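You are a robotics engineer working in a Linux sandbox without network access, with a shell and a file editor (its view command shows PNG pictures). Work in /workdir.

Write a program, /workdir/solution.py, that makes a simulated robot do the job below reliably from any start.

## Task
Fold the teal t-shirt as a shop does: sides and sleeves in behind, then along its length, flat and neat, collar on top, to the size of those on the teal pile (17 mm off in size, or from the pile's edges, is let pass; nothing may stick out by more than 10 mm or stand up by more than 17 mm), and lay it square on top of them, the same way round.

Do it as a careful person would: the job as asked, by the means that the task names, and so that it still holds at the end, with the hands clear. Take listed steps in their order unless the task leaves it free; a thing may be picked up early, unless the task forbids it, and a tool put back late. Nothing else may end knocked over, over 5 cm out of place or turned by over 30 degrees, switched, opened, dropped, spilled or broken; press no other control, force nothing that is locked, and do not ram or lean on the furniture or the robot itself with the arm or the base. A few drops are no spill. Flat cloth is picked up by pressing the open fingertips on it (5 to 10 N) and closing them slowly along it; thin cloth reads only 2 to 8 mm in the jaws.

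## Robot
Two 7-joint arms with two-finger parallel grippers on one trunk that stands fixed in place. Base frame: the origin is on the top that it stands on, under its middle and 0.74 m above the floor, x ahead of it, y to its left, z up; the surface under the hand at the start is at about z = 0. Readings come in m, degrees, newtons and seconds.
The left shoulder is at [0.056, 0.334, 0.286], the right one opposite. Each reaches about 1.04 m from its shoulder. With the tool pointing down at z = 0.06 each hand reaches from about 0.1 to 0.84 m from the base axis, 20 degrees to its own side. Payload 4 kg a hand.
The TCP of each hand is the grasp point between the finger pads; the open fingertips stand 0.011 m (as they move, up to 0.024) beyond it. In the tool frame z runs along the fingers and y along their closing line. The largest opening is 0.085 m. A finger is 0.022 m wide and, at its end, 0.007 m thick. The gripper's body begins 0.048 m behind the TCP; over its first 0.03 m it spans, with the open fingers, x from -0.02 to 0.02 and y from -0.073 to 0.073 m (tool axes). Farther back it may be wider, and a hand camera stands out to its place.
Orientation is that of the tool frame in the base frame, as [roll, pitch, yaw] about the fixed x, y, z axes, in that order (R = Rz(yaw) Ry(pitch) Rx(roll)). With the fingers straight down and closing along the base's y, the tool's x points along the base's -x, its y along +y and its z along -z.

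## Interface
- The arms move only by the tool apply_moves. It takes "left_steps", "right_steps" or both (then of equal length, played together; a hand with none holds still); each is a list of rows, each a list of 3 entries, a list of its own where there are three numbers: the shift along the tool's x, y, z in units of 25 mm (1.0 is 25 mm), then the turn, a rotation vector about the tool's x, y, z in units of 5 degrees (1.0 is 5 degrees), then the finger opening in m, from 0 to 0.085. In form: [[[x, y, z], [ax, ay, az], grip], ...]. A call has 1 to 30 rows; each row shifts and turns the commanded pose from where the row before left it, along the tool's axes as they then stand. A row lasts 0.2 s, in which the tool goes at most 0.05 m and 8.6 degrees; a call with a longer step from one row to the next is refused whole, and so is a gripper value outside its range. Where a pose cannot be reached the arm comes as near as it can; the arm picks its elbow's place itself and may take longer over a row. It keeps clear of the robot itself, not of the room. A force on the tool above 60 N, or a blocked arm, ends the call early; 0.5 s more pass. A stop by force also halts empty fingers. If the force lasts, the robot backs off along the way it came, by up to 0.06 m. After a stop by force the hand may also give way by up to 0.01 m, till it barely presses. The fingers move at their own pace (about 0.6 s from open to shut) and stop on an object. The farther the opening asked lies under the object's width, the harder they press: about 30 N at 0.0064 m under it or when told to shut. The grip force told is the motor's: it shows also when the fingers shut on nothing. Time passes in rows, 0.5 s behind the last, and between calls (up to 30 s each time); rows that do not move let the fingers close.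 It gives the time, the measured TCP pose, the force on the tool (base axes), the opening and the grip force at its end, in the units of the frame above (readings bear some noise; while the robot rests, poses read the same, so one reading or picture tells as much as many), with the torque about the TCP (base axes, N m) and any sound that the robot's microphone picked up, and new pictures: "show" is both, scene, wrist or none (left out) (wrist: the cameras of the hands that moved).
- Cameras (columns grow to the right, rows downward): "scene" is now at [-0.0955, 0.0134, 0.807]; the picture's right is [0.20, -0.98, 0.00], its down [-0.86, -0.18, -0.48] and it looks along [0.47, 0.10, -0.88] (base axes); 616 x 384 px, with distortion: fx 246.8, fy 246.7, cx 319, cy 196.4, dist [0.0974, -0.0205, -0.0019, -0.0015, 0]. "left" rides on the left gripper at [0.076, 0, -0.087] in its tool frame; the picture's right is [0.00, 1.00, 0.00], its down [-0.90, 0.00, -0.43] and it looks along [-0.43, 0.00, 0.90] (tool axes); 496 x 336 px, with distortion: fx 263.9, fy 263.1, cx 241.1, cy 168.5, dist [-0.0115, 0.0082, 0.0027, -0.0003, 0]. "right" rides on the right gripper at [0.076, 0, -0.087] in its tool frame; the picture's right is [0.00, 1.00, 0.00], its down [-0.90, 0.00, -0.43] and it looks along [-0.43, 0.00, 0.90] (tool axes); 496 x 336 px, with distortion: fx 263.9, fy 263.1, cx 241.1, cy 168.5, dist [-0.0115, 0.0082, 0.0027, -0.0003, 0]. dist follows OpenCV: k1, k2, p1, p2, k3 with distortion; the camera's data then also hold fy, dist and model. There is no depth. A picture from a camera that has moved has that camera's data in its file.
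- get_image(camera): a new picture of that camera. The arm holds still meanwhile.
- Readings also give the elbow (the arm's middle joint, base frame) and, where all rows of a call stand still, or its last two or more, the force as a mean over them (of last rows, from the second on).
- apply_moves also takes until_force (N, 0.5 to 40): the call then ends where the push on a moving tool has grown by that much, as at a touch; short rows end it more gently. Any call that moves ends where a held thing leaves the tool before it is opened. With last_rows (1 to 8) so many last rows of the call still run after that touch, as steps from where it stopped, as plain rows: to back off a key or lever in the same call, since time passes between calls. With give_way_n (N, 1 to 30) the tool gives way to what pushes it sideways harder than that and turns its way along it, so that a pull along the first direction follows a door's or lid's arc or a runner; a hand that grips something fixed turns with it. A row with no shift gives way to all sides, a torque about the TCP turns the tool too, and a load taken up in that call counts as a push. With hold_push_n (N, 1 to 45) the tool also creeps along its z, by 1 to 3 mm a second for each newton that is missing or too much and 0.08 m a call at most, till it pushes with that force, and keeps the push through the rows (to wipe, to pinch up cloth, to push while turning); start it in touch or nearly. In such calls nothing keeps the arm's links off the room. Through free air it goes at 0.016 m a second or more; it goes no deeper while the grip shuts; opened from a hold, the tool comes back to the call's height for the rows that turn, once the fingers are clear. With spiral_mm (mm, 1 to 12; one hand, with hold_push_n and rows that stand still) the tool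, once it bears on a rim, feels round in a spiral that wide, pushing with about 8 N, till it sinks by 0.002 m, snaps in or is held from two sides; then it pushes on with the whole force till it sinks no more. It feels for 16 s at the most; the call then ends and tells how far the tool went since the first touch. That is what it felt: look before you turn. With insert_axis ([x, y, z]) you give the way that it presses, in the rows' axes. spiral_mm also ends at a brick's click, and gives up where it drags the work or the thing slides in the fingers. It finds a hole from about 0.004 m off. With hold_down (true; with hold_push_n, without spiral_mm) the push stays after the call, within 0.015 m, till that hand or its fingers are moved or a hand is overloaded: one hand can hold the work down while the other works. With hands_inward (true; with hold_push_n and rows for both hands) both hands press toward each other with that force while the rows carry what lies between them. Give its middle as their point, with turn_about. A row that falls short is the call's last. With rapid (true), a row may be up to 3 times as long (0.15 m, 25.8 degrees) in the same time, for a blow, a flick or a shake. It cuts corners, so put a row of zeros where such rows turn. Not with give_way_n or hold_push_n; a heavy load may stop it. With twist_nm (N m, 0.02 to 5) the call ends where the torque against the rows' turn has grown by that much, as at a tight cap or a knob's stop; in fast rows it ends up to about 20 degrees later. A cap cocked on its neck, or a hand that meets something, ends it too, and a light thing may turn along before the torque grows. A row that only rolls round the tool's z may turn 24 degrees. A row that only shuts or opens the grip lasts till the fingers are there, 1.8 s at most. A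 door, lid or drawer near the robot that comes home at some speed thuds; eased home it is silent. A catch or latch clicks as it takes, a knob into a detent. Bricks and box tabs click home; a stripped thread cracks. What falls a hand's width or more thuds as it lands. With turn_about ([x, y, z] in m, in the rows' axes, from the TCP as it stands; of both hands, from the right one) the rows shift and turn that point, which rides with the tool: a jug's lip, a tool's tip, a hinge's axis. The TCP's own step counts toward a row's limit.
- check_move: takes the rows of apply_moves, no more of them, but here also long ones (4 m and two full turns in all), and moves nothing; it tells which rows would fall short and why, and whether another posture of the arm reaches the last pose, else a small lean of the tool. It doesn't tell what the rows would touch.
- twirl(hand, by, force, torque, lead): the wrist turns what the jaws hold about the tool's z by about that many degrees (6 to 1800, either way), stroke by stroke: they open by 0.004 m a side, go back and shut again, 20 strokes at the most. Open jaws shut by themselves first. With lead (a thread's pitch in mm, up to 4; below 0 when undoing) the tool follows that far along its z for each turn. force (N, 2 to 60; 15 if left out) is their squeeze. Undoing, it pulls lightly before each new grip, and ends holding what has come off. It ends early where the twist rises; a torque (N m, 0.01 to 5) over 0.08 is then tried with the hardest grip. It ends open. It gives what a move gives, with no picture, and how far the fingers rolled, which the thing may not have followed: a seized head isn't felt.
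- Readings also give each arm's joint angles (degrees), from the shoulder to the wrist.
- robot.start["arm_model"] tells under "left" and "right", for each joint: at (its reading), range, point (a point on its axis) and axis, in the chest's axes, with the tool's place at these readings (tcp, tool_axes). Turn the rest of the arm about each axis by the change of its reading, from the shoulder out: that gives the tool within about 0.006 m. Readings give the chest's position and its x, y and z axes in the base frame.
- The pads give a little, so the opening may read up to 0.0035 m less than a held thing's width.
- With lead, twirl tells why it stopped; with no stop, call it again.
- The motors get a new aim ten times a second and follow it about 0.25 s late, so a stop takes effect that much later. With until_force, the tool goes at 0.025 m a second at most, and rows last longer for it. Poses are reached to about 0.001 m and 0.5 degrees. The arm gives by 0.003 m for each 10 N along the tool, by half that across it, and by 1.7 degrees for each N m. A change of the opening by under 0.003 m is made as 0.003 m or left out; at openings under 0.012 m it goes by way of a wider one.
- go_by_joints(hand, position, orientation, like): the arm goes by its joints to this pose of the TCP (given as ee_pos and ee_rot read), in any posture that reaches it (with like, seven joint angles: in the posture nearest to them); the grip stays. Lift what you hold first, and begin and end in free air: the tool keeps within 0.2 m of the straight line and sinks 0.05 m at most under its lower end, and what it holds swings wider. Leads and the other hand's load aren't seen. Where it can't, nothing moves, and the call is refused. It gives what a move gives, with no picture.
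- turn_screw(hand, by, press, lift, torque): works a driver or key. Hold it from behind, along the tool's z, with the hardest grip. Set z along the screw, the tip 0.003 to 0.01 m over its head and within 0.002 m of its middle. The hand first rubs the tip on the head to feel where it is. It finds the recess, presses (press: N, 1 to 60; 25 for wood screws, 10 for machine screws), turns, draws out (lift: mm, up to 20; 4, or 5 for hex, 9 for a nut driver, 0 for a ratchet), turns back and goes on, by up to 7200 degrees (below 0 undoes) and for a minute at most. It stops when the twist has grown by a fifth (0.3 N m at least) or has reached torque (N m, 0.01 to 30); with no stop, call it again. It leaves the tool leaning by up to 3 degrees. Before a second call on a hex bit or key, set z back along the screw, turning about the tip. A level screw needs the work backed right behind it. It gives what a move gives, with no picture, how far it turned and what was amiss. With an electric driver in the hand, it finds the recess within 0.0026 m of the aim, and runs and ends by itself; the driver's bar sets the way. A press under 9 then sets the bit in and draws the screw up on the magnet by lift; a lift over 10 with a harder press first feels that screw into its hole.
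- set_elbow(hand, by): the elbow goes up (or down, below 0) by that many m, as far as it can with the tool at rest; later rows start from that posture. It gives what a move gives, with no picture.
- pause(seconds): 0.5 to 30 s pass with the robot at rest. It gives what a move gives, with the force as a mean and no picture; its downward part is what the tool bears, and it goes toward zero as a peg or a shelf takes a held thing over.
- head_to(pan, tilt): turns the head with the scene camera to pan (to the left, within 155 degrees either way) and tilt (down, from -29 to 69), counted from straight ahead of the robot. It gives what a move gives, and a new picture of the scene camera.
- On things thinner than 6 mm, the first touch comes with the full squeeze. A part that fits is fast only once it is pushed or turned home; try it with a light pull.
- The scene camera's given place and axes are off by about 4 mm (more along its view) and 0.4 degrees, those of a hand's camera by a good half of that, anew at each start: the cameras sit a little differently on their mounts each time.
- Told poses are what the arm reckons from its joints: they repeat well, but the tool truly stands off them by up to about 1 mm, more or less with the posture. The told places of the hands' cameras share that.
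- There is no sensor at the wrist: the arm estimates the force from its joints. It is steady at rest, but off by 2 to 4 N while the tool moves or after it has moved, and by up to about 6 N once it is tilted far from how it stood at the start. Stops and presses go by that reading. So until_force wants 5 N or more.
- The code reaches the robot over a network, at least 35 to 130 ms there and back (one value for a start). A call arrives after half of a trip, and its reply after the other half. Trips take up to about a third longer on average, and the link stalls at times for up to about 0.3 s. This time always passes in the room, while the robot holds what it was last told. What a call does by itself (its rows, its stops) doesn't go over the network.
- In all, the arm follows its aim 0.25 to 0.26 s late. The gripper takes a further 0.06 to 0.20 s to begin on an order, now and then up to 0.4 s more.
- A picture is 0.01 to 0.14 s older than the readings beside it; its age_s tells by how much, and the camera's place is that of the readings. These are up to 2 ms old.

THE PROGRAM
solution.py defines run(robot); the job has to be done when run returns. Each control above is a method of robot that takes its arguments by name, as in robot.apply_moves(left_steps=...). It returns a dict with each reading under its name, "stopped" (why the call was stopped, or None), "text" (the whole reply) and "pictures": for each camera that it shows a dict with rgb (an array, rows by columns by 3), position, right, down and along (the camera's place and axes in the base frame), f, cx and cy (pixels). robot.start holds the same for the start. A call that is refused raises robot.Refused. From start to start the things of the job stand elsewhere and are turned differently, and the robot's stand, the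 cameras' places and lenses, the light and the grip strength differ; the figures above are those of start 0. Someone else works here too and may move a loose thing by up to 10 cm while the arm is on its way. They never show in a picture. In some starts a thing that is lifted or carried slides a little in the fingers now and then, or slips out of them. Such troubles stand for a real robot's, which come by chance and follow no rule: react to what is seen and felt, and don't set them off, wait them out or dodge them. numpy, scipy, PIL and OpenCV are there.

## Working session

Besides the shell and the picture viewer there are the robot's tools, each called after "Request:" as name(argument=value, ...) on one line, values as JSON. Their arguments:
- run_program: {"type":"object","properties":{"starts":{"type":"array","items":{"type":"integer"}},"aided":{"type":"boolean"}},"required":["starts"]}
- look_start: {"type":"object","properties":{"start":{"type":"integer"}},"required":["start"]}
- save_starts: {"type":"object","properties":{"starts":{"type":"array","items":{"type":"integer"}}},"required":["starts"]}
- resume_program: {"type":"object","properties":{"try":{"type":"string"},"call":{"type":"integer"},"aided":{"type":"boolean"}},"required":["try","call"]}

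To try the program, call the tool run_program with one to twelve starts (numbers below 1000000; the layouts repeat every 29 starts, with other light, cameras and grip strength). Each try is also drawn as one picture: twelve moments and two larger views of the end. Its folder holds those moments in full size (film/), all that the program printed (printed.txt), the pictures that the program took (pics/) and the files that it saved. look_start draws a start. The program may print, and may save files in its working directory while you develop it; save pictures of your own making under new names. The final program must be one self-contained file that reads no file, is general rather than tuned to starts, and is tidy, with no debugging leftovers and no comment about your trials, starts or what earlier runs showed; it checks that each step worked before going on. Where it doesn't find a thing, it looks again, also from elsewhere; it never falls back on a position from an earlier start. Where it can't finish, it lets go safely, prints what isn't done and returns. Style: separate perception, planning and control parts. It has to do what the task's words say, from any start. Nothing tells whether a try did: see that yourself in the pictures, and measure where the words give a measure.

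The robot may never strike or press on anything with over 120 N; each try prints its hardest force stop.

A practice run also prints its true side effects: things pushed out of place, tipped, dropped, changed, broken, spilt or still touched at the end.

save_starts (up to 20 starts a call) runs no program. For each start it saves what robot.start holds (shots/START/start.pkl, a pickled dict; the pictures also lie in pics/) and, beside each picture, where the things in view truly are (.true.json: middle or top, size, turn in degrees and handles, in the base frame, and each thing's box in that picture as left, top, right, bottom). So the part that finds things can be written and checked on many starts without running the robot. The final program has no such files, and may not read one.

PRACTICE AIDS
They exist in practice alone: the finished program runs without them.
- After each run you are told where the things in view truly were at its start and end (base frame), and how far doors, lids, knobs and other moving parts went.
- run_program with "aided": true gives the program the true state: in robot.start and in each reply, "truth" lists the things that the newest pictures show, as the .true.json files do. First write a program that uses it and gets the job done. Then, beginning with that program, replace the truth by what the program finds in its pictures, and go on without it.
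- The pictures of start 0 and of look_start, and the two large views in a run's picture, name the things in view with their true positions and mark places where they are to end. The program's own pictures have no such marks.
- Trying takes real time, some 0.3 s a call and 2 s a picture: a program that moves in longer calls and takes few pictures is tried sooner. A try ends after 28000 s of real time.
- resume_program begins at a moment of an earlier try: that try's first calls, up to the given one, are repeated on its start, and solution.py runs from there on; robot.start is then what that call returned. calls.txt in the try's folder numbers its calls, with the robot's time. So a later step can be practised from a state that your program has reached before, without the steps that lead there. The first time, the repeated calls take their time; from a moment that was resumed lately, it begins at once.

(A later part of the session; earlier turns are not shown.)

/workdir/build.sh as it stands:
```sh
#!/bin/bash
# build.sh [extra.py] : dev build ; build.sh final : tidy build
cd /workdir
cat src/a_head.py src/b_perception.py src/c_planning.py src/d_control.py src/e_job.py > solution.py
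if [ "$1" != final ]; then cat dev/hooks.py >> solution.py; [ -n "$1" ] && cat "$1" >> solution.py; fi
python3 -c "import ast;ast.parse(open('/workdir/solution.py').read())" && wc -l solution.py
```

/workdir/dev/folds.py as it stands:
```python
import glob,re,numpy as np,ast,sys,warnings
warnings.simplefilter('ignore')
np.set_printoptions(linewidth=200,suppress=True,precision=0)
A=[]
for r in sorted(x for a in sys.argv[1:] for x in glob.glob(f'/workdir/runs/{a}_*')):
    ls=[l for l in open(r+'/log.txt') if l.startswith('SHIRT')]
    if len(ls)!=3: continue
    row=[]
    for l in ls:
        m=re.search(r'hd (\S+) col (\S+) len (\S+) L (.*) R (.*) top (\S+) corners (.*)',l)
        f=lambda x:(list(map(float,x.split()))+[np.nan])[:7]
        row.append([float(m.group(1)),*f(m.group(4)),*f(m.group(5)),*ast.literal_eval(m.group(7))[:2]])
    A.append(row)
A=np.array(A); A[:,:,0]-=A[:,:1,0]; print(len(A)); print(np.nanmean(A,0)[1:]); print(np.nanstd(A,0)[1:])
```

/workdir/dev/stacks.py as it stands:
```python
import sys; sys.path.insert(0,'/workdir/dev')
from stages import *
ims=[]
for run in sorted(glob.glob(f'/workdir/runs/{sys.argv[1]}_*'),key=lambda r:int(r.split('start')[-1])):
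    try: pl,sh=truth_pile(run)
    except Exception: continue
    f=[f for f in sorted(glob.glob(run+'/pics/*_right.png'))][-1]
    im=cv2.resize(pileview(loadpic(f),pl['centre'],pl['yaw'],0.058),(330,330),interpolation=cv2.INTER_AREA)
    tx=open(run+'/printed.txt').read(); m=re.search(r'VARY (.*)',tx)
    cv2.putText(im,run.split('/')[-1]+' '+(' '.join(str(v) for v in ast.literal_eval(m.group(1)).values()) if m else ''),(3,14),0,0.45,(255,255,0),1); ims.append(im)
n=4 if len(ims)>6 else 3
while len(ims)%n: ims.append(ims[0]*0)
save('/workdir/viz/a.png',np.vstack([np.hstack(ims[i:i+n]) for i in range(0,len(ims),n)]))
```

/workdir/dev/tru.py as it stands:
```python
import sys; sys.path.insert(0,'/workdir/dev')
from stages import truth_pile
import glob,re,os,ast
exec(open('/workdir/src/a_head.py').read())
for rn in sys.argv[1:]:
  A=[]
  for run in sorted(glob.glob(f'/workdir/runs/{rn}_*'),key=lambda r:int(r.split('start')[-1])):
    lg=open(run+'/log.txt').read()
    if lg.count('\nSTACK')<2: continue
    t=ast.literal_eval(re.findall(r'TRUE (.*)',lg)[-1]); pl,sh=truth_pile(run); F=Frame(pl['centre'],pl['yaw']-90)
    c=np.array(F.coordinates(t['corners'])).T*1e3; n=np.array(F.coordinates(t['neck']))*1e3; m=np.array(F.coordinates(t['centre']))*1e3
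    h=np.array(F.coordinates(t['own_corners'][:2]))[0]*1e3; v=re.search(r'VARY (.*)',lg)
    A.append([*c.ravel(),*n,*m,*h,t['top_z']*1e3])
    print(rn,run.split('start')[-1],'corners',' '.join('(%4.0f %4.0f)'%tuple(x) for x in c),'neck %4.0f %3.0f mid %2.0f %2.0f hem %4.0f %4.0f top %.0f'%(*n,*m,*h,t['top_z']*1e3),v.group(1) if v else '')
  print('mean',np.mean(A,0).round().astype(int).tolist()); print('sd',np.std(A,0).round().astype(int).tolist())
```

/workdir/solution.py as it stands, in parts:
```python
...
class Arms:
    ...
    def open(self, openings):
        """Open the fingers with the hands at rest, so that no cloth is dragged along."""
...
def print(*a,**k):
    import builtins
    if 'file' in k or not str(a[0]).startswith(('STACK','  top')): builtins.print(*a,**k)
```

Request:
run_program(starts=[319,94,87,96,306,318,321,323,89,106,115,312], aided=true)

```text
start 319: the program ran to its end; ended at 244 s after 109 calls; force stops 0; side effects: none; picture: runs/052_start319/film.png
truly, at the start (base frame, m): teal t-shirt middle [0.376, 0.048, 0.002], its own corners (two of the hem, then the upper outer ends) [[0.608, -0.117, 0.002], [0.607, 0.216, 0.002], [0.26, 0.299, 0.003], [0.262, -0.205, 0.003]], the middle of its top edge [0.173, 0.047, 0.002], 100% lying open; dye lot cards box middle [0.615, 0.435, 0.03], turned -90.0 degrees; folded teal t-shirt middle [0.528, -0.328, 0.031], turned 85.0 degrees; folded teal t-shirt middle [0.518, -0.327, 0.01], turned 83.0 degrees; purple shade leaf middle [0.436, 0.545, 0.016], turned -91.0 degrees; orange shade leaf middle [0.362, 0.545, 0.016], turned -89.0 degrees; leaf rest middle [0.325, 0.545, 0.007], turned -90.0 degrees; blue shade leaf middle [0.288, 0.545, 0.016], turned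 -93.0 degrees
truly, at the end (base frame, m): teal t-shirt middle [0.533, -0.33, 0.052], its own corners (two of the hem, then the upper outer ends) [[0.443, -0.35, 0.051], [0.447, -0.302, 0.05], [0.49, -0.381, 0.051], [0.472, -0.29, 0.058]], the middle of its top edge [0.418, -0.317, 0.043], 28% lying open; folded teal t-shirt middle [0.529, -0.328, 0.031], turned 86.0 degrees; dye lot cards box middle [0.615, 0.435, 0.03], turned -90.0 degrees; purple shade leaf middle [0.436, 0.545, 0.016], turned -91.0 degrees; folded teal t-shirt middle [0.518, -0.327, 0.01], turned 83.0 degrees; orange shade leaf middle [0.362, 0.545, 0.016], turned -89.0 degrees; leaf rest middle [0.325, 0.545, 0.007], turned -90.0 degrees; blue shade leaf middle [0.288, 0.545, 0.016], turned -93.0 degrees; yellow shade leaf middle [0.214, 0.545, 0.016], turned -88.0 degrees
The shirt lies folded on the pile.

start 94: the program ran to its end; ended at 251 s after 115 calls; force stops 0; side effects: none; picture: runs/052_start94/film.png
truly, at the start (base frame, m): teal t-shirt middle [0.342, 0.092, 0.002], its own corners (two of the hem, then the upper outer ends) [[0.589, -0.05, 0.002], [0.555, 0.282, 0.002], [0.202, 0.331, 0.003], [0.254, -0.17, 0.003]], the middle of its top edge [0.14, 0.071, 0.002], 100% lying open; dye lot cards box middle [0.515, 0.485, 0.03], turned -90.0 degrees; purple shade leaf middle [0.336, 0.595, 0.016], turned -91.0 degrees; leaflet middle [0.509, 0.83, 0.133], turned -90.0 degrees; orange shade leaf middle [0.262, 0.595, 0.016], turned -89.0 degrees; folded teal t-shirt middle [0.296, -0.301, 0.031], turned 95.0 degrees; leaf rest middle [0.225, 0.595, 0.007], turned -90.0 degrees; folded teal t-shirt middle [0.284, -0.309, 0.01], turned 93.0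 degrees; blue shade leaf middle [0.188, 0.595, 0.016], turned -93.0 degrees
truly, at the end (base frame, m): teal t-shirt middle [0.289, -0.304, 0.052], its own corners (two of the hem, then the upper outer ends) [[0.185, -0.372, 0.053], [0.185, -0.28, 0.049], [0.229, -0.347, 0.054], [0.246, -0.254, 0.055]], the middle of its top edge [0.181, -0.321, 0.045], 27% lying open; dye lot cards box middle [0.515, 0.485, 0.03], turned -90.0 degrees; folded teal t-shirt middle [0.296, -0.301, 0.031], turned 95.0 degrees; folded teal t-shirt middle [0.284, -0.309, 0.01], turned 93.0 degrees; purple shade leaf middle [0.336, 0.595, 0.016], turned -91.0 degrees; orange shade leaf middle [0.262, 0.595, 0.016], turned -89.0 degrees; leaf rest middle [0.225, 0.595, 0.007], turned -90.0 degrees; blue shade leaf middle [0.188, 0.595, 0.016], turned -93.0 degrees
The shirt lies folded on the pile.

start 87: the program ran to its end; ended at 246 s after 109 calls; force stops 0; side effects: none; picture: runs/052_start87/film.png
truly, at the start (base frame, m): teal t-shirt middle [0.376, 0.048, 0.002], its own corners (two of the hem, then the upper outer ends) [[0.608, -0.117, 0.002], [0.607, 0.216, 0.002], [0.26, 0.299, 0.003], [0.262, -0.205, 0.003]], the middle of its top edge [0.173, 0.047, 0.002], 100% lying open; dye lot cards box middle [0.615, 0.435, 0.03], turned -90.0 degrees; folded teal t-shirt middle [0.528, -0.328, 0.031], turned 85.0 degrees; folded teal t-shirt middle [0.518, -0.327, 0.01], turned 83.0 degrees; purple shade leaf middle [0.436, 0.545, 0.016], turned -91.0 degrees; orange shade leaf middle [0.362, 0.545, 0.016], turned -89.0 degrees; leaf rest middle [0.325, 0.545, 0.007], turned -90.0 degrees; blue shade leaf middle [0.288, 0.545, 0.016], turned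 -93.0 degrees
truly, at the end (base frame, m): teal t-shirt middle [0.53, -0.33, 0.054], its own corners (two of the hem, then the upper outer ends) [[0.424, -0.352, 0.052], [0.437, -0.291, 0.046], [0.474, -0.373, 0.053], [0.494, -0.262, 0.06]], the middle of its top edge [0.418, -0.322, 0.043], 27% lying open; folded teal t-shirt middle [0.529, -0.328, 0.031], turned 86.0 degrees; dye lot cards box middle [0.615, 0.435, 0.03], turned -90.0 degrees; purple shade leaf middle [0.436, 0.545, 0.016], turned -91.0 degrees; folded teal t-shirt middle [0.518, -0.327, 0.01], turned 83.0 degrees; orange shade leaf middle [0.362, 0.545, 0.016], turned -89.0 degrees; leaf rest middle [0.325, 0.545, 0.007], turned -90.0 degrees; blue shade leaf middle [0.288, 0.545, 0.016], turned -93.0 degrees; yellow shade leaf middle [0.214, 0.545, 0.016], turned -88.0 degrees
The shirt lies folded on the pile.

start 96: the program ran to its end; ended at 253 s after 109 calls; force stops 0; side effects: none; picture: runs/052_start96/film.png
truly, at the start (base frame, m): teal t-shirt middle [0.412, -0.117, 0.002], its own corners (two of the hem, then the upper outer ends) [[0.639, -0.289, 0.002], [0.648, 0.043, 0.002], [0.304, 0.138, 0.003], [0.291, -0.366, 0.003]], the middle of its top edge [0.209, -0.112, 0.002], 100% lying open; folded teal t-shirt middle [0.57, -0.489, 0.031], turned 94.0 degrees; folded teal t-shirt middle [0.558, -0.496, 0.01], turned 92.0 degrees; dye lot cards box middle [0.615, 0.285, 0.03], turned -90.0 degrees; purple shade leaf middle [0.436, 0.395, 0.016], turned -91.0 degrees
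truly, at the end (base frame, m): teal t-shirt middle [0.579, -0.492, 0.053], its own corners (two of the hem, then the upper outer ends) [[0.479, -0.514, 0.046], [0.491, -0.448, 0.049], [0.53, -0.512, 0.06], [0.527, -0.438, 0.057]], the middle of its top edge [0.466, -0.521, 0.044], 28% lying open; purple shade leaf middle [0.436, 0.395, 0.016], turned -91.0 degrees; orange shade leaf middle [0.362, 0.395, 0.016], turned -89.0 degrees; leaf rest middle [0.325, 0.395, 0.007], turned -90.0 degrees; blue shade leaf middle [0.288, 0.395, 0.016], turned -93.0 degrees; folded teal t-shirt middle [0.571, -0.489, 0.031], turned 94.0 degrees; dye lot cards box middle [0.615, 0.285, 0.03], turned -90.0 degrees; folded teal t-shirt middle [0.558, -0.496, 0.01], turned 92.0 degrees; yellow shade leaf middle [0.214, 0.395, 0.016], turned -88.0 degrees; back cover middle [0.41, 0.63, 0.036], turned -90.0 degrees; leaflet middle [0.609, 0.63, 0.133], turned -90.0 degrees; cover rest middle [0.41, 0.63, 0.007], turned -90.0 degrees; binding jig middle [0.305, 0.63, 0.032], turned -90.0 degrees
The shirt lies folded on the pile.

start 306: the program ran to its end; ended at 254 s after 115 calls; force stops 0; side effects: none; picture: runs/052_start306/film.png
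truly, at the start (base frame, m): teal t-shirt middle [0.357, -0.058, 0.002], its own corners (two of the hem, then the upper outer ends) [[0.595, -0.216, 0.002], [0.582, 0.117, 0.002], [0.233, 0.189, 0.003], [0.252, -0.315, 0.003]], the middle of its top edge [0.154, -0.066, 0.002], 100% lying open; folded teal t-shirt middle [0.362, -0.441, 0.031], turned 103.0 degrees; folded teal t-shirt middle [0.352, -0.454, 0.01], turned 101.0 degrees; dye lot cards box middle [0.565, 0.335, 0.03], turned -90.0 degrees; purple shade leaf middle [0.386, 0.445, 0.016], turned -91.0 degrees; orange shade leaf middle [0.312, 0.445, 0.016], turned -89.0 degrees; leaf rest middle [0.275, 0.445, 0.007], turned -90.0 degrees; blue shade leaf middle [0.238, 0.445, 0.016], turned -93.0 degrees
truly, at the end (base frame, m): teal t-shirt middle [0.363, -0.436, 0.052], its own corners (two of the hem, then the upper outer ends) [[0.285, -0.492, 0.047], [0.281, -0.423, 0.048], [0.324, -0.476, 0.06], [0.299, -0.403, 0.058]], the middle of its top edge [0.249, -0.472, 0.039], 29% lying open; purple shade leaf middle [0.386, 0.445, 0.016], turned -91.0 degrees; dye lot cards box middle [0.565, 0.335, 0.03], turned -90.0 degrees; orange shade leaf middle [0.312, 0.445, 0.016], turned -89.0 degrees; folded teal t-shirt middle [0.362, -0.441, 0.031], turned 103.0 degrees; leaf rest middle [0.275, 0.445, 0.007], turned -90.0 degrees; blue shade leaf middle [0.238, 0.445, 0.016], turned -93.0 degrees; folded teal t-shirt middle [0.352, -0.454, 0.01], turned 101.0 degrees; yellow shade leaf middle [0.164, 0.445, 0.016], turned -88.0 degrees; leaflet middle [0.559, 0.68, 0.133], turned -90.0 degrees; back cover middle [0.36, 0.68, 0.036], turned -90.0 degrees; cover rest middle [0.36, 0.68, 0.007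], turned -90.0 degrees
The shirt lies folded on the pile.

start 318: the program ran to its end; ended at 273 s after 117 calls; force stops 0; side effects: none; picture: runs/052_start318/film.png
truly, at the start (base frame, m): teal t-shirt middle [0.403, -0.05, 0.002], its own corners (two of the hem, then the upper outer ends) [[0.623, -0.231, 0.002], [0.645, 0.101, 0.002], [0.305, 0.21, 0.003], [0.272, -0.294, 0.003]], the middle of its top edge [0.2, -0.036, 0.002], 100% lying open; folded teal t-shirt middle [0.564, -0.399, 0.031], turned 85.0 degrees; folded teal t-shirt middle [0.554, -0.398, 0.01], turned 82.0 degrees; dye lot cards box middle [0.615, 0.335, 0.03], turned -90.0 degrees; purple shade leaf middle [0.436, 0.445, 0.016], turned -91.0 degrees; orange shade leaf middle [0.362, 0.445, 0.016], turned -89.0 degrees; leaf rest middle [0.325, 0.445, 0.007], turned -90.0 degrees; blue shade leaf middle [0.288, 0.445, 0.016], turned -93.0 degrees; yellow shade leaf middle [0.214, 0.445, 0.016], turned -88.0 degrees
truly, at the end (base frame, m): teal t-shirt middle [0.567, -0.397, 0.054], its own corners (two of the hem, then the upper outer ends) [[0.484, -0.419, 0.052], [0.482, -0.363, 0.052], [0.514, -0.409, 0.053], [0.509, -0.364, 0.063]], the middle of its top edge [0.454, -0.386, 0.043], 28% lying open; purple shade leaf middle [0.436, 0.445, 0.016], turned -91.0 degrees; orange shade leaf middle [0.362, 0.445, 0.016], turned -89.0 degrees; leaf rest middle [0.325, 0.445, 0.007], turned -90.0 degrees; blue shade leaf middle [0.288, 0.445, 0.016], turned -93.0 degrees; folded teal t-shirt middle [0.565, -0.399, 0.031], turned 85.0 degrees; dye lot cards box middle [0.615, 0.335, 0.03], turned -90.0 degrees; folded teal t-shirt middle [0.554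, -0.398, 0.01], turned 82.0 degrees; yellow shade leaf middle [0.214, 0.445, 0.016], turned -88.0 degrees; back cover middle [0.41, 0.68, 0.036], turned -90.0 degrees; cover rest middle [0.41, 0.68, 0.007], turned -90.0 degrees; leaflet middle [0.609, 0.68, 0.133], turned -90.0 degrees; binding jig middle [0.305, 0.68, 0.032], turned -90.0 degrees
The shirt lies folded on the pile.

start 321: the program ran to its end; ended at 242 s after 109 calls; force stops 0; side effects: none; picture: runs/052_start321/film.png
truly, at the start (base frame, m): teal t-shirt middle [0.395, -0.007, 0.002], its own corners (two of the hem, then the upper outer ends) [[0.64, -0.152, 0.002], [0.611, 0.18, 0.002], [0.258, 0.235, 0.003], [0.304, -0.268, 0.003]], the middle of its top edge [0.193, -0.025, 0.002], 100% lying open; folded teal t-shirt middle [0.501, -0.336, 0.031], turned 91.0 degrees; folded teal t-shirt middle [0.491, -0.34, 0.01], turned 88.0 degrees; dye lot cards box middle [0.565, 0.385, 0.03], turned -90.0 degrees
truly, at the end (base frame, m): teal t-shirt middle [0.501, -0.338, 0.052], its own corners (two of the hem, then the upper outer ends) [[0.417, -0.36, 0.048], [0.402, -0.294, 0.046], [0.44, -0.368, 0.052], [0.435, -0.312, 0.057]], the middle of its top edge [0.39, -0.342, 0.043], 29% lying open; dye lot cards box middle [0.565, 0.385, 0.03], turned -90.0 degrees; purple shade leaf middle [0.386, 0.495, 0.016], turned -91.0 degrees; folded teal t-shirt middle [0.502, -0.336, 0.031], turned 91.0 degrees; orange shade leaf middle [0.312, 0.495, 0.016], turned -89.0 degrees; folded teal t-shirt middle [0.491, -0.34, 0.01], turned 88.0 degrees; leaf rest middle [0.275, 0.495, 0.007], turned -90.0 degrees; blue shade leaf middle [0.238, 0.495, 0.016],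 turned -93.0 degrees; yellow shade leaf middle [0.164, 0.495, 0.016], turned -88.0 degrees
The shirt lies folded on the pile.

start 323: the program ran to its end; ended at 303 s after 135 calls; force stops 0; side effects: none; picture: runs/052_start323/film.png
truly, at the start (base frame, m): teal t-shirt middle [0.405, 0.04, 0.002], its own corners (two of the hem, then the upper outer ends) [[0.646, -0.113, 0.002], [0.626, 0.219, 0.002], [0.276, 0.285, 0.003], [0.305, -0.219, 0.003]], the middle of its top edge [0.202, 0.028, 0.002], 100% lying open; folded teal t-shirt middle [0.517, -0.342, 0.031], turned 98.0 degrees; folded teal t-shirt middle [0.506, -0.353, 0.01], turned 96.0 degrees; dye lot cards box middle [0.615, 0.435, 0.03], turned -90.0 degrees
truly, at the end (base frame, m): teal t-shirt middle [0.522, -0.342, 0.053], its own corners (two of the hem, then the upper outer ends) [[0.431, -0.39, 0.048], [0.435, -0.303, 0.046], [0.469, -0.386, 0.051], [0.452, -0.322, 0.055]], the middle of its top edge [0.408, -0.353, 0.044], 29% lying open; folded teal t-shirt middle [0.517, -0.342, 0.031], turned 98.0 degrees; dye lot cards box middle [0.615, 0.435, 0.03], turned -90.0 degrees; purple shade leaf middle [0.436, 0.545, 0.016], turned -91.0 degrees; folded teal t-shirt middle [0.506, -0.353, 0.01], turned 96.0 degrees; orange shade leaf middle [0.362, 0.545, 0.016], turned -89.0 degrees; leaf rest middle [0.325, 0.545, 0.007], turned -90.0 degrees; blue shade leaf middle [0.288, 0.545, 0.016], turned -93.0 degrees; yellow shade leaf middle [0.214, 0.545, 0.016], turned -88.0 degrees
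The shirt lies folded on the pile.

start 89: the program ran to its end; ended at 279 s after 123 calls; force stops 0; side effects: none; picture: runs/052_start89/film.png
truly, at the start (base frame, m): teal t-shirt middle [0.395, -0.007, 0.002], its own corners (two of the hem, then the upper outer ends) [[0.64, -0.152, 0.002], [0.611, 0.18, 0.002], [0.258, 0.235, 0.003], [0.304, -0.268, 0.003]], the middle of its top edge [0.193, -0.025, 0.002], 100% lying open; folded teal t-shirt middle [0.501, -0.336, 0.031], turned 91.0 degrees; folded teal t-shirt middle [0.491, -0.34, 0.01], turned 88.0 degrees; dye lot cards box middle [0.565, 0.385, 0.03], turned -90.0 degrees; purple shade leaf middle [0.386, 0.495, 0.016], turned -91.0 degrees; orange shade leaf middle [0.312, 0.495, 0.016], turned -89.0 degrees
truly, at the end (base frame, m): teal t-shirt middle [0.504, -0.34, 0.053], its own corners (two of the hem, then the upper outer ends) [[0.426, -0.359, 0.051], [0.414, -0.303, 0.046], [0.471, -0.36, 0.051], [0.442, -0.295, 0.056]], the middle of its top edge [0.387, -0.352, 0.041], 28% lying open; dye lot cards box middle [0.565, 0.385, 0.03], turned -90.0 degrees; purple shade leaf middle [0.386, 0.495, 0.016], turned -91.0 degrees; folded teal t-shirt middle [0.502, -0.336, 0.031], turned 91.0 degrees; orange shade leaf middle [0.312, 0.495, 0.016], turned -89.0 degrees; folded teal t-shirt middle [0.491, -0.34, 0.01], turned 88.0 degrees; leaf rest middle [0.275, 0.495, 0.007], turned -90.0 degrees; blue shade leaf middle [0.238, 0.495, 0.016], turned -93.0 degrees; yellow shade leaf middle [0.164, 0.495, 0.016], turned -88.0 degrees
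The shirt lies folded on the pile.

start 106: the program ran to its end; ended at 241 s after 109 calls; force stops 0; side effects: none; picture: runs/052_start106/film.png
truly, at the start (base frame, m): teal t-shirt middle [0.332, 0.0, 0.002], its own corners (two of the hem, then the upper outer ends) [[0.57, -0.158, 0.002], [0.557, 0.175, 0.002], [0.208, 0.247, 0.003], [0.227, -0.257, 0.003]], the middle of its top edge [0.129, -0.008, 0.002], 100% lying open; folded teal t-shirt middle [0.363, -0.4, 0.031], turned 92.0 degrees; folded teal t-shirt middle [0.352, -0.405, 0.01], turned 90.0 degrees; dye lot cards box middle [0.565, 0.385, 0.03], turned -90.0 degrees; purple shade leaf middle [0.386, 0.495, 0.016], turned -91.0 degrees; orange shade leaf middle [0.312, 0.495, 0.016], turned -89.0 degrees
truly, at the end (base frame, m): teal t-shirt middle [0.368, -0.4, 0.052], its own corners (two of the hem, then the upper outer ends) [[0.279, -0.428, 0.049], [0.283, -0.37, 0.049], [0.322, -0.423, 0.052], [0.305, -0.385, 0.064]], the middle of its top edge [0.253, -0.407, 0.043], 29% lying open; dye lot cards box middle [0.565, 0.385, 0.03], turned -90.0 degrees; purple shade leaf middle [0.386, 0.495, 0.016], turned -91.0 degrees; folded teal t-shirt middle [0.363, -0.4, 0.031], turned 92.0 degrees; orange shade leaf middle [0.312, 0.495, 0.016], turned -89.0 degrees; folded teal t-shirt middle [0.352, -0.405, 0.01], turned 90.0 degrees; leaf rest middle [0.275, 0.495, 0.007], turned -90.0 degrees; blue shade leaf middle [0.238, 0.495, 0.016], turned -93.0 degrees
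The shirt lies folded on the pile.

start 115: the program ran to its end; ended at 238 s after 109 calls; force stops 0; side effects: none; picture: runs/052_start115/film.png
truly, at the start (base frame, m): teal t-shirt middle [0.403, -0.05, 0.002], its own corners (two of the hem, then the upper outer ends) [[0.623, -0.231, 0.002], [0.645, 0.101, 0.002], [0.305, 0.21, 0.003], [0.272, -0.294, 0.003]], the middle of its top edge [0.2, -0.036, 0.002], 100% lying open; folded teal t-shirt middle [0.564, -0.399, 0.031], turned 85.0 degrees; folded teal t-shirt middle [0.554, -0.398, 0.01], turned 82.0 degrees
truly, at the end (base frame, m): teal t-shirt middle [0.564, -0.4, 0.054], its own corners (two of the hem, then the upper outer ends) [[0.459, -0.421, 0.045], [0.472, -0.369, 0.046], [0.503, -0.442, 0.06], [0.528, -0.33, 0.061]], the middle of its top edge [0.452, -0.397, 0.042], 27% lying open; purple shade leaf middle [0.436, 0.445, 0.016], turned -91.0 degrees; orange shade leaf middle [0.362, 0.445, 0.016], turned -89.0 degrees; leaf rest middle [0.325, 0.445, 0.007], turned -90.0 degrees; folded teal t-shirt middle [0.565, -0.399, 0.031], turned 85.0 degrees; blue shade leaf middle [0.288, 0.445, 0.016], turned -93.0 degrees; dye lot cards box middle [0.615, 0.335, 0.03], turned -90.0 degrees; folded teal t-shirt middle [0.554, -0.398, 0.01], turned 82.0 degrees; yellow shade leaf middle [0.214, 0.445, 0.016], turned -88.0 degrees; back cover middle [0.41, 0.68, 0.036], turned -90.0 degrees; leaflet middle [0.609, 0.68, 0.133], turned -90.0 degrees; cover rest middle [0.41, 0.68, 0.007], turned -90.0 degrees; binding jig middle [0.305, 0.68, 0.032], turned -90.0 degrees
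The shirt lies folded on the pile.

start 312: the program ran to its end; ended at 268 s after 121 calls; force stops 0; side effects: none; picture: runs/052_start312/film.png
truly, at the start (base frame, m): teal t-shirt middle [0.373, -0.019, 0.002], its own corners (two of the hem, then the upper outer ends) [[0.601, -0.19, 0.002], [0.607, 0.143, 0.002], [0.263, 0.235, 0.003], [0.254, -0.269, 0.003]], the middle of its top edge [0.17, -0.015, 0.002], 100% lying open; dye lot cards box middle [0.565, 0.385, 0.03], turned -90.0 degrees; folded teal t-shirt middle [0.485, -0.362, 0.031], turned 75.0 degrees; folded teal t-shirt middle [0.475, -0.362, 0.01], turned 73.0 degrees; purple shade leaf middle [0.386, 0.495, 0.016], turned -91.0 degrees; orange shade leaf middle [0.312, 0.495, 0.016], turned -89.0 degrees; leaf rest middle [0.275, 0.495, 0.007], turned -90.0 degrees; blue shade leaf middle [0.238, 0.495, 0.016], turned -93.0 degrees
truly, at the end (base frame, m): teal t-shirt middle [0.487, -0.371, 0.053], its own corners (two of the hem, then the upper outer ends) [[0.382, -0.377, 0.044], [0.409, -0.319, 0.047], [0.418, -0.404, 0.06], [0.454, -0.305, 0.056]], the middle of its top edge [0.374, -0.354, 0.043], 27% lying open; dye lot cards box middle [0.565, 0.385, 0.03], turned -90.0 degrees; purple shade leaf middle [0.386, 0.495, 0.016], turned -91.0 degrees; folded teal t-shirt middle [0.485, -0.362, 0.031], turned 75.0 degrees; orange shade leaf middle [0.312, 0.495, 0.016], turned -89.0 degrees; folded teal t-shirt middle [0.475, -0.362, 0.01], turned 73.0 degrees; leaf rest middle [0.275, 0.495, 0.007], turned -90.0 degrees; blue shade leaf middle [0.238, 0.495, 0.016], turned -93.0 degrees; yellow shade leaf middle [0.164, 0.495, 0.016], turned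 -88.0 degrees
The shirt lies folded on the pile.
```

```bash
cd /workdir && python3 dev/stacks.py 052; python3 dev/prof.py 052; python3 dev/folds.py 052; python3 dev/hem2.py 052 2>&1 | tail -20; python3 dev/tru.py 052 2>&1 | tail -16; for r in runs/052_*; do echo $r $(grep -c 'LET GO' $r/log.txt); grep -h '^SHIRT' $r/log.txt | tail -1| cut -c1-170; done
```

```text
052_start87    L  96  95  94  89  86  86  85 R  88  89  89  87  85  83  84 far 110 113 110 near 113 113 yaw -1.2 off   2 top 71 
052_start89    L  86  89  87  84  83  82  80 R  96  97  98  96  93  90  88 far 112 115 114 near 105 106 yaw  0.1 off  -5 top 71 
052_start94    L  93  92  92  87  83  81  80 R 103 103 101  96  93  90  88 far 107 110 108 near 129 129 yaw  0.2 off  -5 top 73 
052_start96    L  87 100 100  93  87  86  85 R  96  97  96  93  92  92  90 far 118 121 119 near 103 103 yaw -0.6 off  -1 top 75 
052_start106   L  91  97  98  94  90  88  84 R  98  99  99  94  90  86  84 far 114 121 120 near 107 106 yaw  1.2 off  -1 top 71 
052_start115   L  95  95  92  87  84  83  83 R  88  90  90  87  85  85  85 far 107 109 106 near 119 116 yaw -1.5 off   1 top 71 
052_start306   L  98  98  97  96  94  92  90 R  91  93  94  89  86  85  85 far 116 120 115 near 110 108 yaw  0.0 off   3 top 71 
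052_start312   L  84  84  82  83  82  81  80 R  98 100 102 103 100  95  94 far 112 116 116 near 107 104 yaw  0.2 off  -8 top 70 
052_start318   L  96  97  94  93  89  85  83 R  86  90  90  89  88  89  91 far 108 112 111 near 112 111 yaw -2.7 off   1 top 76 
052_start319   L  90  91  91  89  86  86  86 R 104 105 102  98  92  89  89 far 113 119 119 near 110 110 yaw  2.2 off  -4 top 69 
052_start321   L  97  97  94  90  86  81  80 R 100 105 103 100  96  94  92 far 111 114 113 near 117 115 yaw -1.5 off  -5 top 67 
052_start323   L  89  92  94  94  91  88  85 R 104 105 105 101  96  93  92 far 111 116 116 near 114 112 yaw  1.7 off  -4 top 71 
mean [92, 94, 93, 90, 87, 85, 83, 96, 98, 97, 94, 91, 89, 88, 112, 115, 114, 112, 111, 0, -2]
sd   [4.5, 4.2, 4.7, 4.0, 3.5, 3.3, 3.0, 6.2, 5.8, 5.4, 5.3, 4.3, 3.6, 3.2, 3.3, 3.8, 4.3, 6.7, 6.7, 1.4, 3.3]
12
[[   0.   91.   89.   86.   84.   82.   82.   83.  145.   nan   nan  165.  166.  165.  157. -166.   15.]
 [  -1.   86.   86.   86.   86.   86.   86.   84.   88.   86.   82.   80.   80.   80.   80.  -13.   15.]]
[[ 0.  4.  4.  3.  5.  4.  4.  4.  4. nan nan  2.  2.  2. 11.  2.  4.]
 [ 1.  4.  4.  4.  4.  5.  6.  5.  5.  4.  5.  7.  6.  5.  5. 11.  7.]]
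052_start87   table  -16  -3 apex t  -41  21 s   4   7 end  -33  29 sep 78 gaps 8 6 hemw 89 74
052_start89   table  -22   8 apex t  -18  24 s  22   8 end  -22  35 sep 86 gaps 6 7 hemw 85 77
052_start94   table  -29   9 apex t  -58  29 s  -2   0 end  -61  31 sep 86 gaps 6 8 hemw 86 80
052_start96   table  -22  11 apex t  -35  45 s  13  16 end  -19  46 sep 76 gaps 8 7 hemw 93 77
052_start106  table  -20   6 apex t  -44  16 s  21  20 end  -25  33 sep 82 gaps 8 8 hemw 82 76
052_start115  table  -19   3 apex t  -34  14 s   4   4 end  -31  22 sep 75 gaps 8 8 hemw 88 70
052_start306  table  -23   9 apex t  -36  32 s  16  15 end  -31  37 sep 84 gaps 8 7 hemw 78 78
052_start312  table  -21  -2 apex t  -34  23 s   9  11 end  -41  22 sep 80 gaps 8 7 hemw 85 79
052_start318  table  -47  12 apex t  -37  21 s  23  16 end  -27  29 sep 89 gaps 8 8 hemw 80 82
052_start319  table  -26   1 apex t  -36  13 s  17  15 end  -29  19 sep 85 gaps 8 7 hemw 76 90
052_start321  table  -16   5 apex t  -33  42 s  27  11 end  -23  44 sep 84 gaps 7 7 hemw 80 84
052_start323  table  -20   7 apex t  -41  49 s  18  11 end  -36  50 sep 86 gaps 8 8 hemw 80 88
[-23.   5. -37.  27.  14.  11. -31.  33.  82. 404.  46.  -1.]
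[ 8.  5.  9. 12.  8.  5. 11. 10.  4. 26. 54.  6.]
[[ 0.15 -0.04  1.   -0.03  0.56  0.21  0.73  0.02 -0.07  0.61 -0.51 -0.21]
 [ 0.21  0.4  -0.03  1.    0.2   0.03  0.07  0.92  0.08  0.29 -0.18  0.42]
 [ 0.13  0.14  0.73  0.07  0.72  0.64  1.    0.28 -0.15  0.55 -0.62  0.1 ]
 [ 0.23  0.52  0.02  0.92  0.38  0.19  0.28  1.    0.13  0.23 -0.19  0.56]]
052 87 corners ( 105   74) ( -99   94) (-104  -88) (  99  -85) neck -110  -4 mid  2 -2 hem -102  -94 top 71 
052 89 corners ( 104  -84) ( 106   76) (-109   84) ( -95 -101) neck -114 -14 mid  3 -4 hem  -75  -86 top 71 
052 94 corners (  90  -83) (  97   80) (-105   94) (-103  -99) neck -116 -10 mid -7 -2 hem -117 -109 top 73 
052 96 corners ( 102  -90) ( 107   77) ( -97   82) (-101  -98) neck -106 -25 mid  9 -4 hem  -93  -76 top 75 
052 106 corners ( 112  -83) ( 105   79) (-111   85) ( -98 -103) neck -110  -3 mid  5 -0 hem  -85  -79 top 71 
052 115 corners ( 102   77) (-100   92) (-100  -90) (  95  -83) neck -112  -8 mid  0 -1 hem -103  -94 top 71 
052 306 corners ( 101  -78) ( 103   89) (-103  101) (-109  -89) neck -117  -4 mid  2  6 hem  -86  -75 top 71 
052 312 corners ( 104   72) (-101   85) (-106  -88) ( 105  -87) neck -109 -21 mid  4 -8 hem  -96  -85 top 70 
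052 318 corners ( 100   82) (-100   98) (-112  -75) ( 103  -87) neck -111   3 mid  3  2 hem  -78  -85 top 76 
052 319 corners ( 102   85) (-108   91) ( -90 -104) ( 109  -80) neck -111   1 mid  5 -2 hem  -83  -83 top 69 
052 321 corners ( 103  -85) ( 100   79) (-100  101) ( -93  -99) neck -111  -4 mid -0 -2 hem  -84  -98 top 67 
052 323 corners ( 104  -80) ( 101   82) (-100   89) ( -97  -94) neck -109   4 mid  5 -1 hem  -92  -76 top 71 
mean [102, -16, 18, 85, -103, 16, -15, -92, -111, -7, 3, -1, -91, -87, 71]
sd [5, 80, 101, 7, 6, 89, 99, 8, 3, 9, 4, 3, 11, 10, 2]
runs/052_start106 0
SHIRT disc [248, 4] hd 0.8 col -117 len 434 L 87 87 87 88 88 88 82 R 84 84 81 77 78 77 76 top 0.025 corners [-6, 19, -14, 39]
runs/052_start115 0
SHIRT disc [320, -40] hd -5.5 col -126 len 441 L 88 86 87 90 91 93 88 R 81 80 75 71 71 73 70 top 0.024 corners [0, 22, -66, 68]
runs/052_start306 0
SHIRT disc [276, -56] hd 0.8 col -119 len 432 L 88 87 87 87 85 85 78 R 86 86 83 82 81 81 78 top 0.023 corners [-16, 15, -27, 58]
runs/052_start312 0
SHIRT disc [291, -17] hd -2.7 col -128 len 445 L 87 86 86 87 86 86 85 R 91 88 81 77 78 76 79 top 0.025 corners [-6, 11, -64, 66]
runs/052_start318 0
SHIRT disc [313, -40] hd -4.3 col -118 len 435 L 88 87 86 86 84 82 80 R 88 89 87 89 89 87 82 top 0.025 corners [-43, 15, -1, 51]
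runs/052_start319 0
SHIRT disc [291, 52] hd 0.1 col -124 len 443 L 77 77 76 76 75 73 76 R 93 94 89 91 90 90 90 top 0.027 corners [-25, 1, -79, 38]
runs/052_start321 0
SHIRT disc [311, -16] hd 5.0 col -129 len 442 L 85 84 83 83 81 80 80 R 92 89 87 85 82 81 84 top 0.027 corners [-12, 8, -68, 60]
runs/052_start323 0
SHIRT disc [323, 36] hd 2.9 col -131 len 447 L 84 85 83 82 81 81 80 R 96 92 87 88 86 84 88 top 0.023 corners [-14, 11, -67, 57]
runs/052_start87 0
SHIRT disc [290, 58] hd -1.8 col -127 len 444 L 83 83 86 87 88 89 89 R 86 84 77 72 75 75 74 top 0.023 corners [-1, 11, -63, 65]
runs/052_start89 0
SHIRT disc [317, -9] hd 4.3 col -126 len 437 L 90 89 87 87 86 86 85 R 88 86 81 79 77 77 77 top 0.023 corners [-11, 19, -62, 65]
runs/052_start94 0
SHIRT disc [261, 82] hd 4.3 col -131 len 439 L 87 88 88 89 89 90 86 R 89 84 80 80 78 79 80 top 0.024 corners [-17, 21, -60, 72]
runs/052_start96 0
SHIRT disc [328, -106] hd -1.2 col -121 len 442 L 91 93 93 93 93 97 93 R 78 80 75 70 74 76 77 top 0.025 corners [-4, 28, 5, 69]
```

View /workdir/viz/a.png

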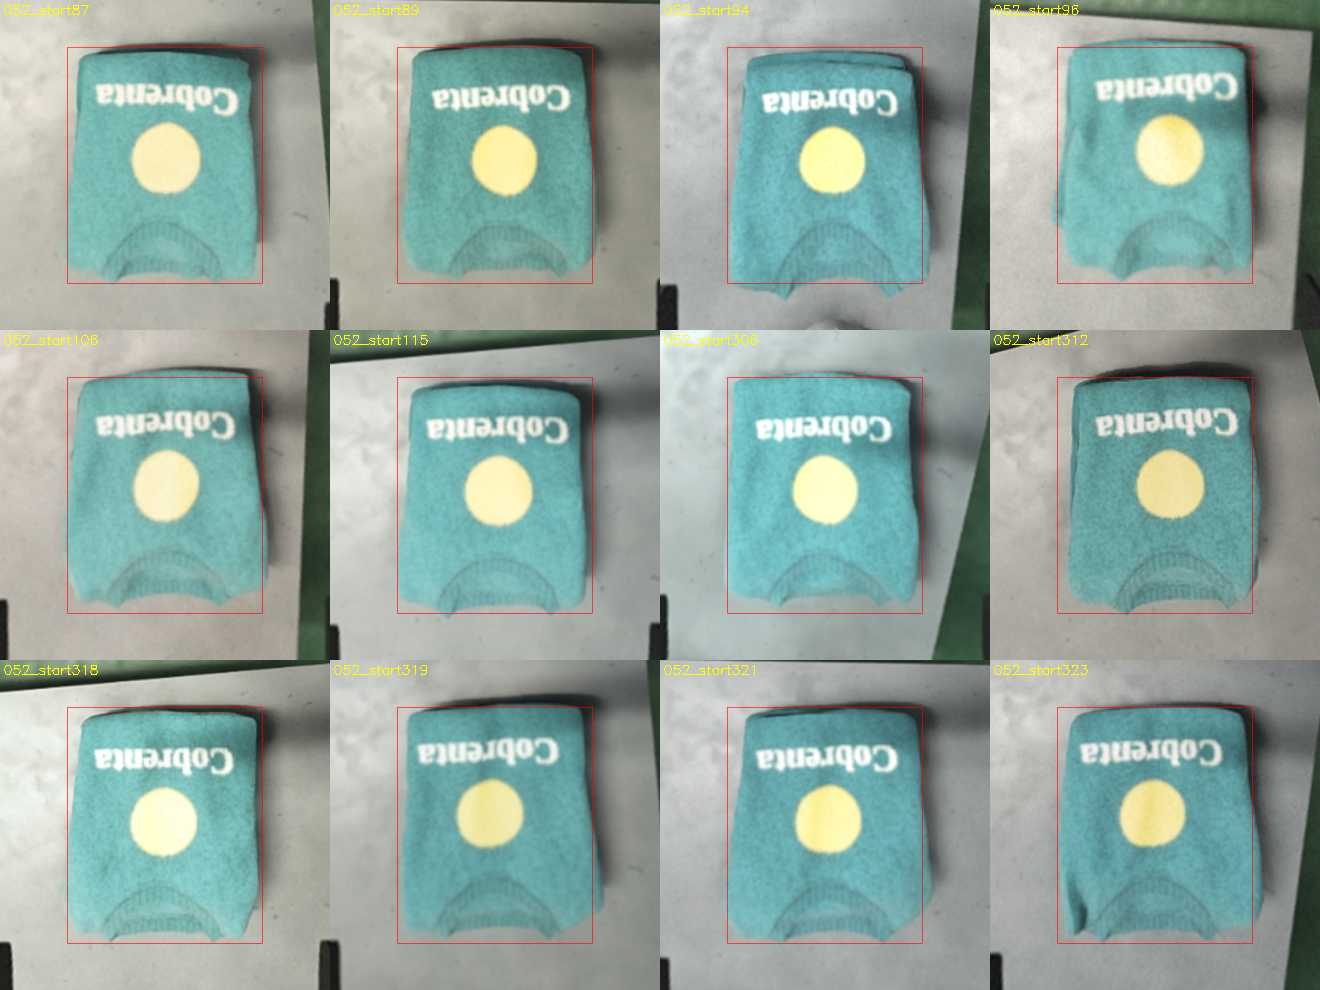

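```bash
cd /workdir && cp -r src src_v7 && ./build.sh final && cp solution.py dev/final_053.py && awk 'length>100' solution.py; python3 -m pyflakes solution.py 2>&1 | head; grep -n -i -E 'truth|open\(|debug|start [0-9]|trial|pickle' solution.py; python3 - <<'E'
import re,ast
s=open('/workdir/solution.py').read()
t=ast.parse(s)
names=set()
for n in ast.walk(t):
    if isinstance(n,(ast.FunctionDef,ast.ClassDef)): names.add(n.name)
for n in t.body:
    if isinstance(n,ast.Assign):
        for x in ast.walk(n.targets[0]):
            if isinstance(x,ast.Name): names.add(x.id)
print([n for n in names if len(re.findall(r'\b'+n+r'\b',s))<2])
E
```

```text
984 solution.py
python3.13: No module named pyflakes
702:    def open(self, openings):
716:        self.open({hand: max(self.opening[hand], 0.03) for hand in hands})
869:        self.arms.open({hand: way[0].opening for hand, way in ways.items()})
[]
```

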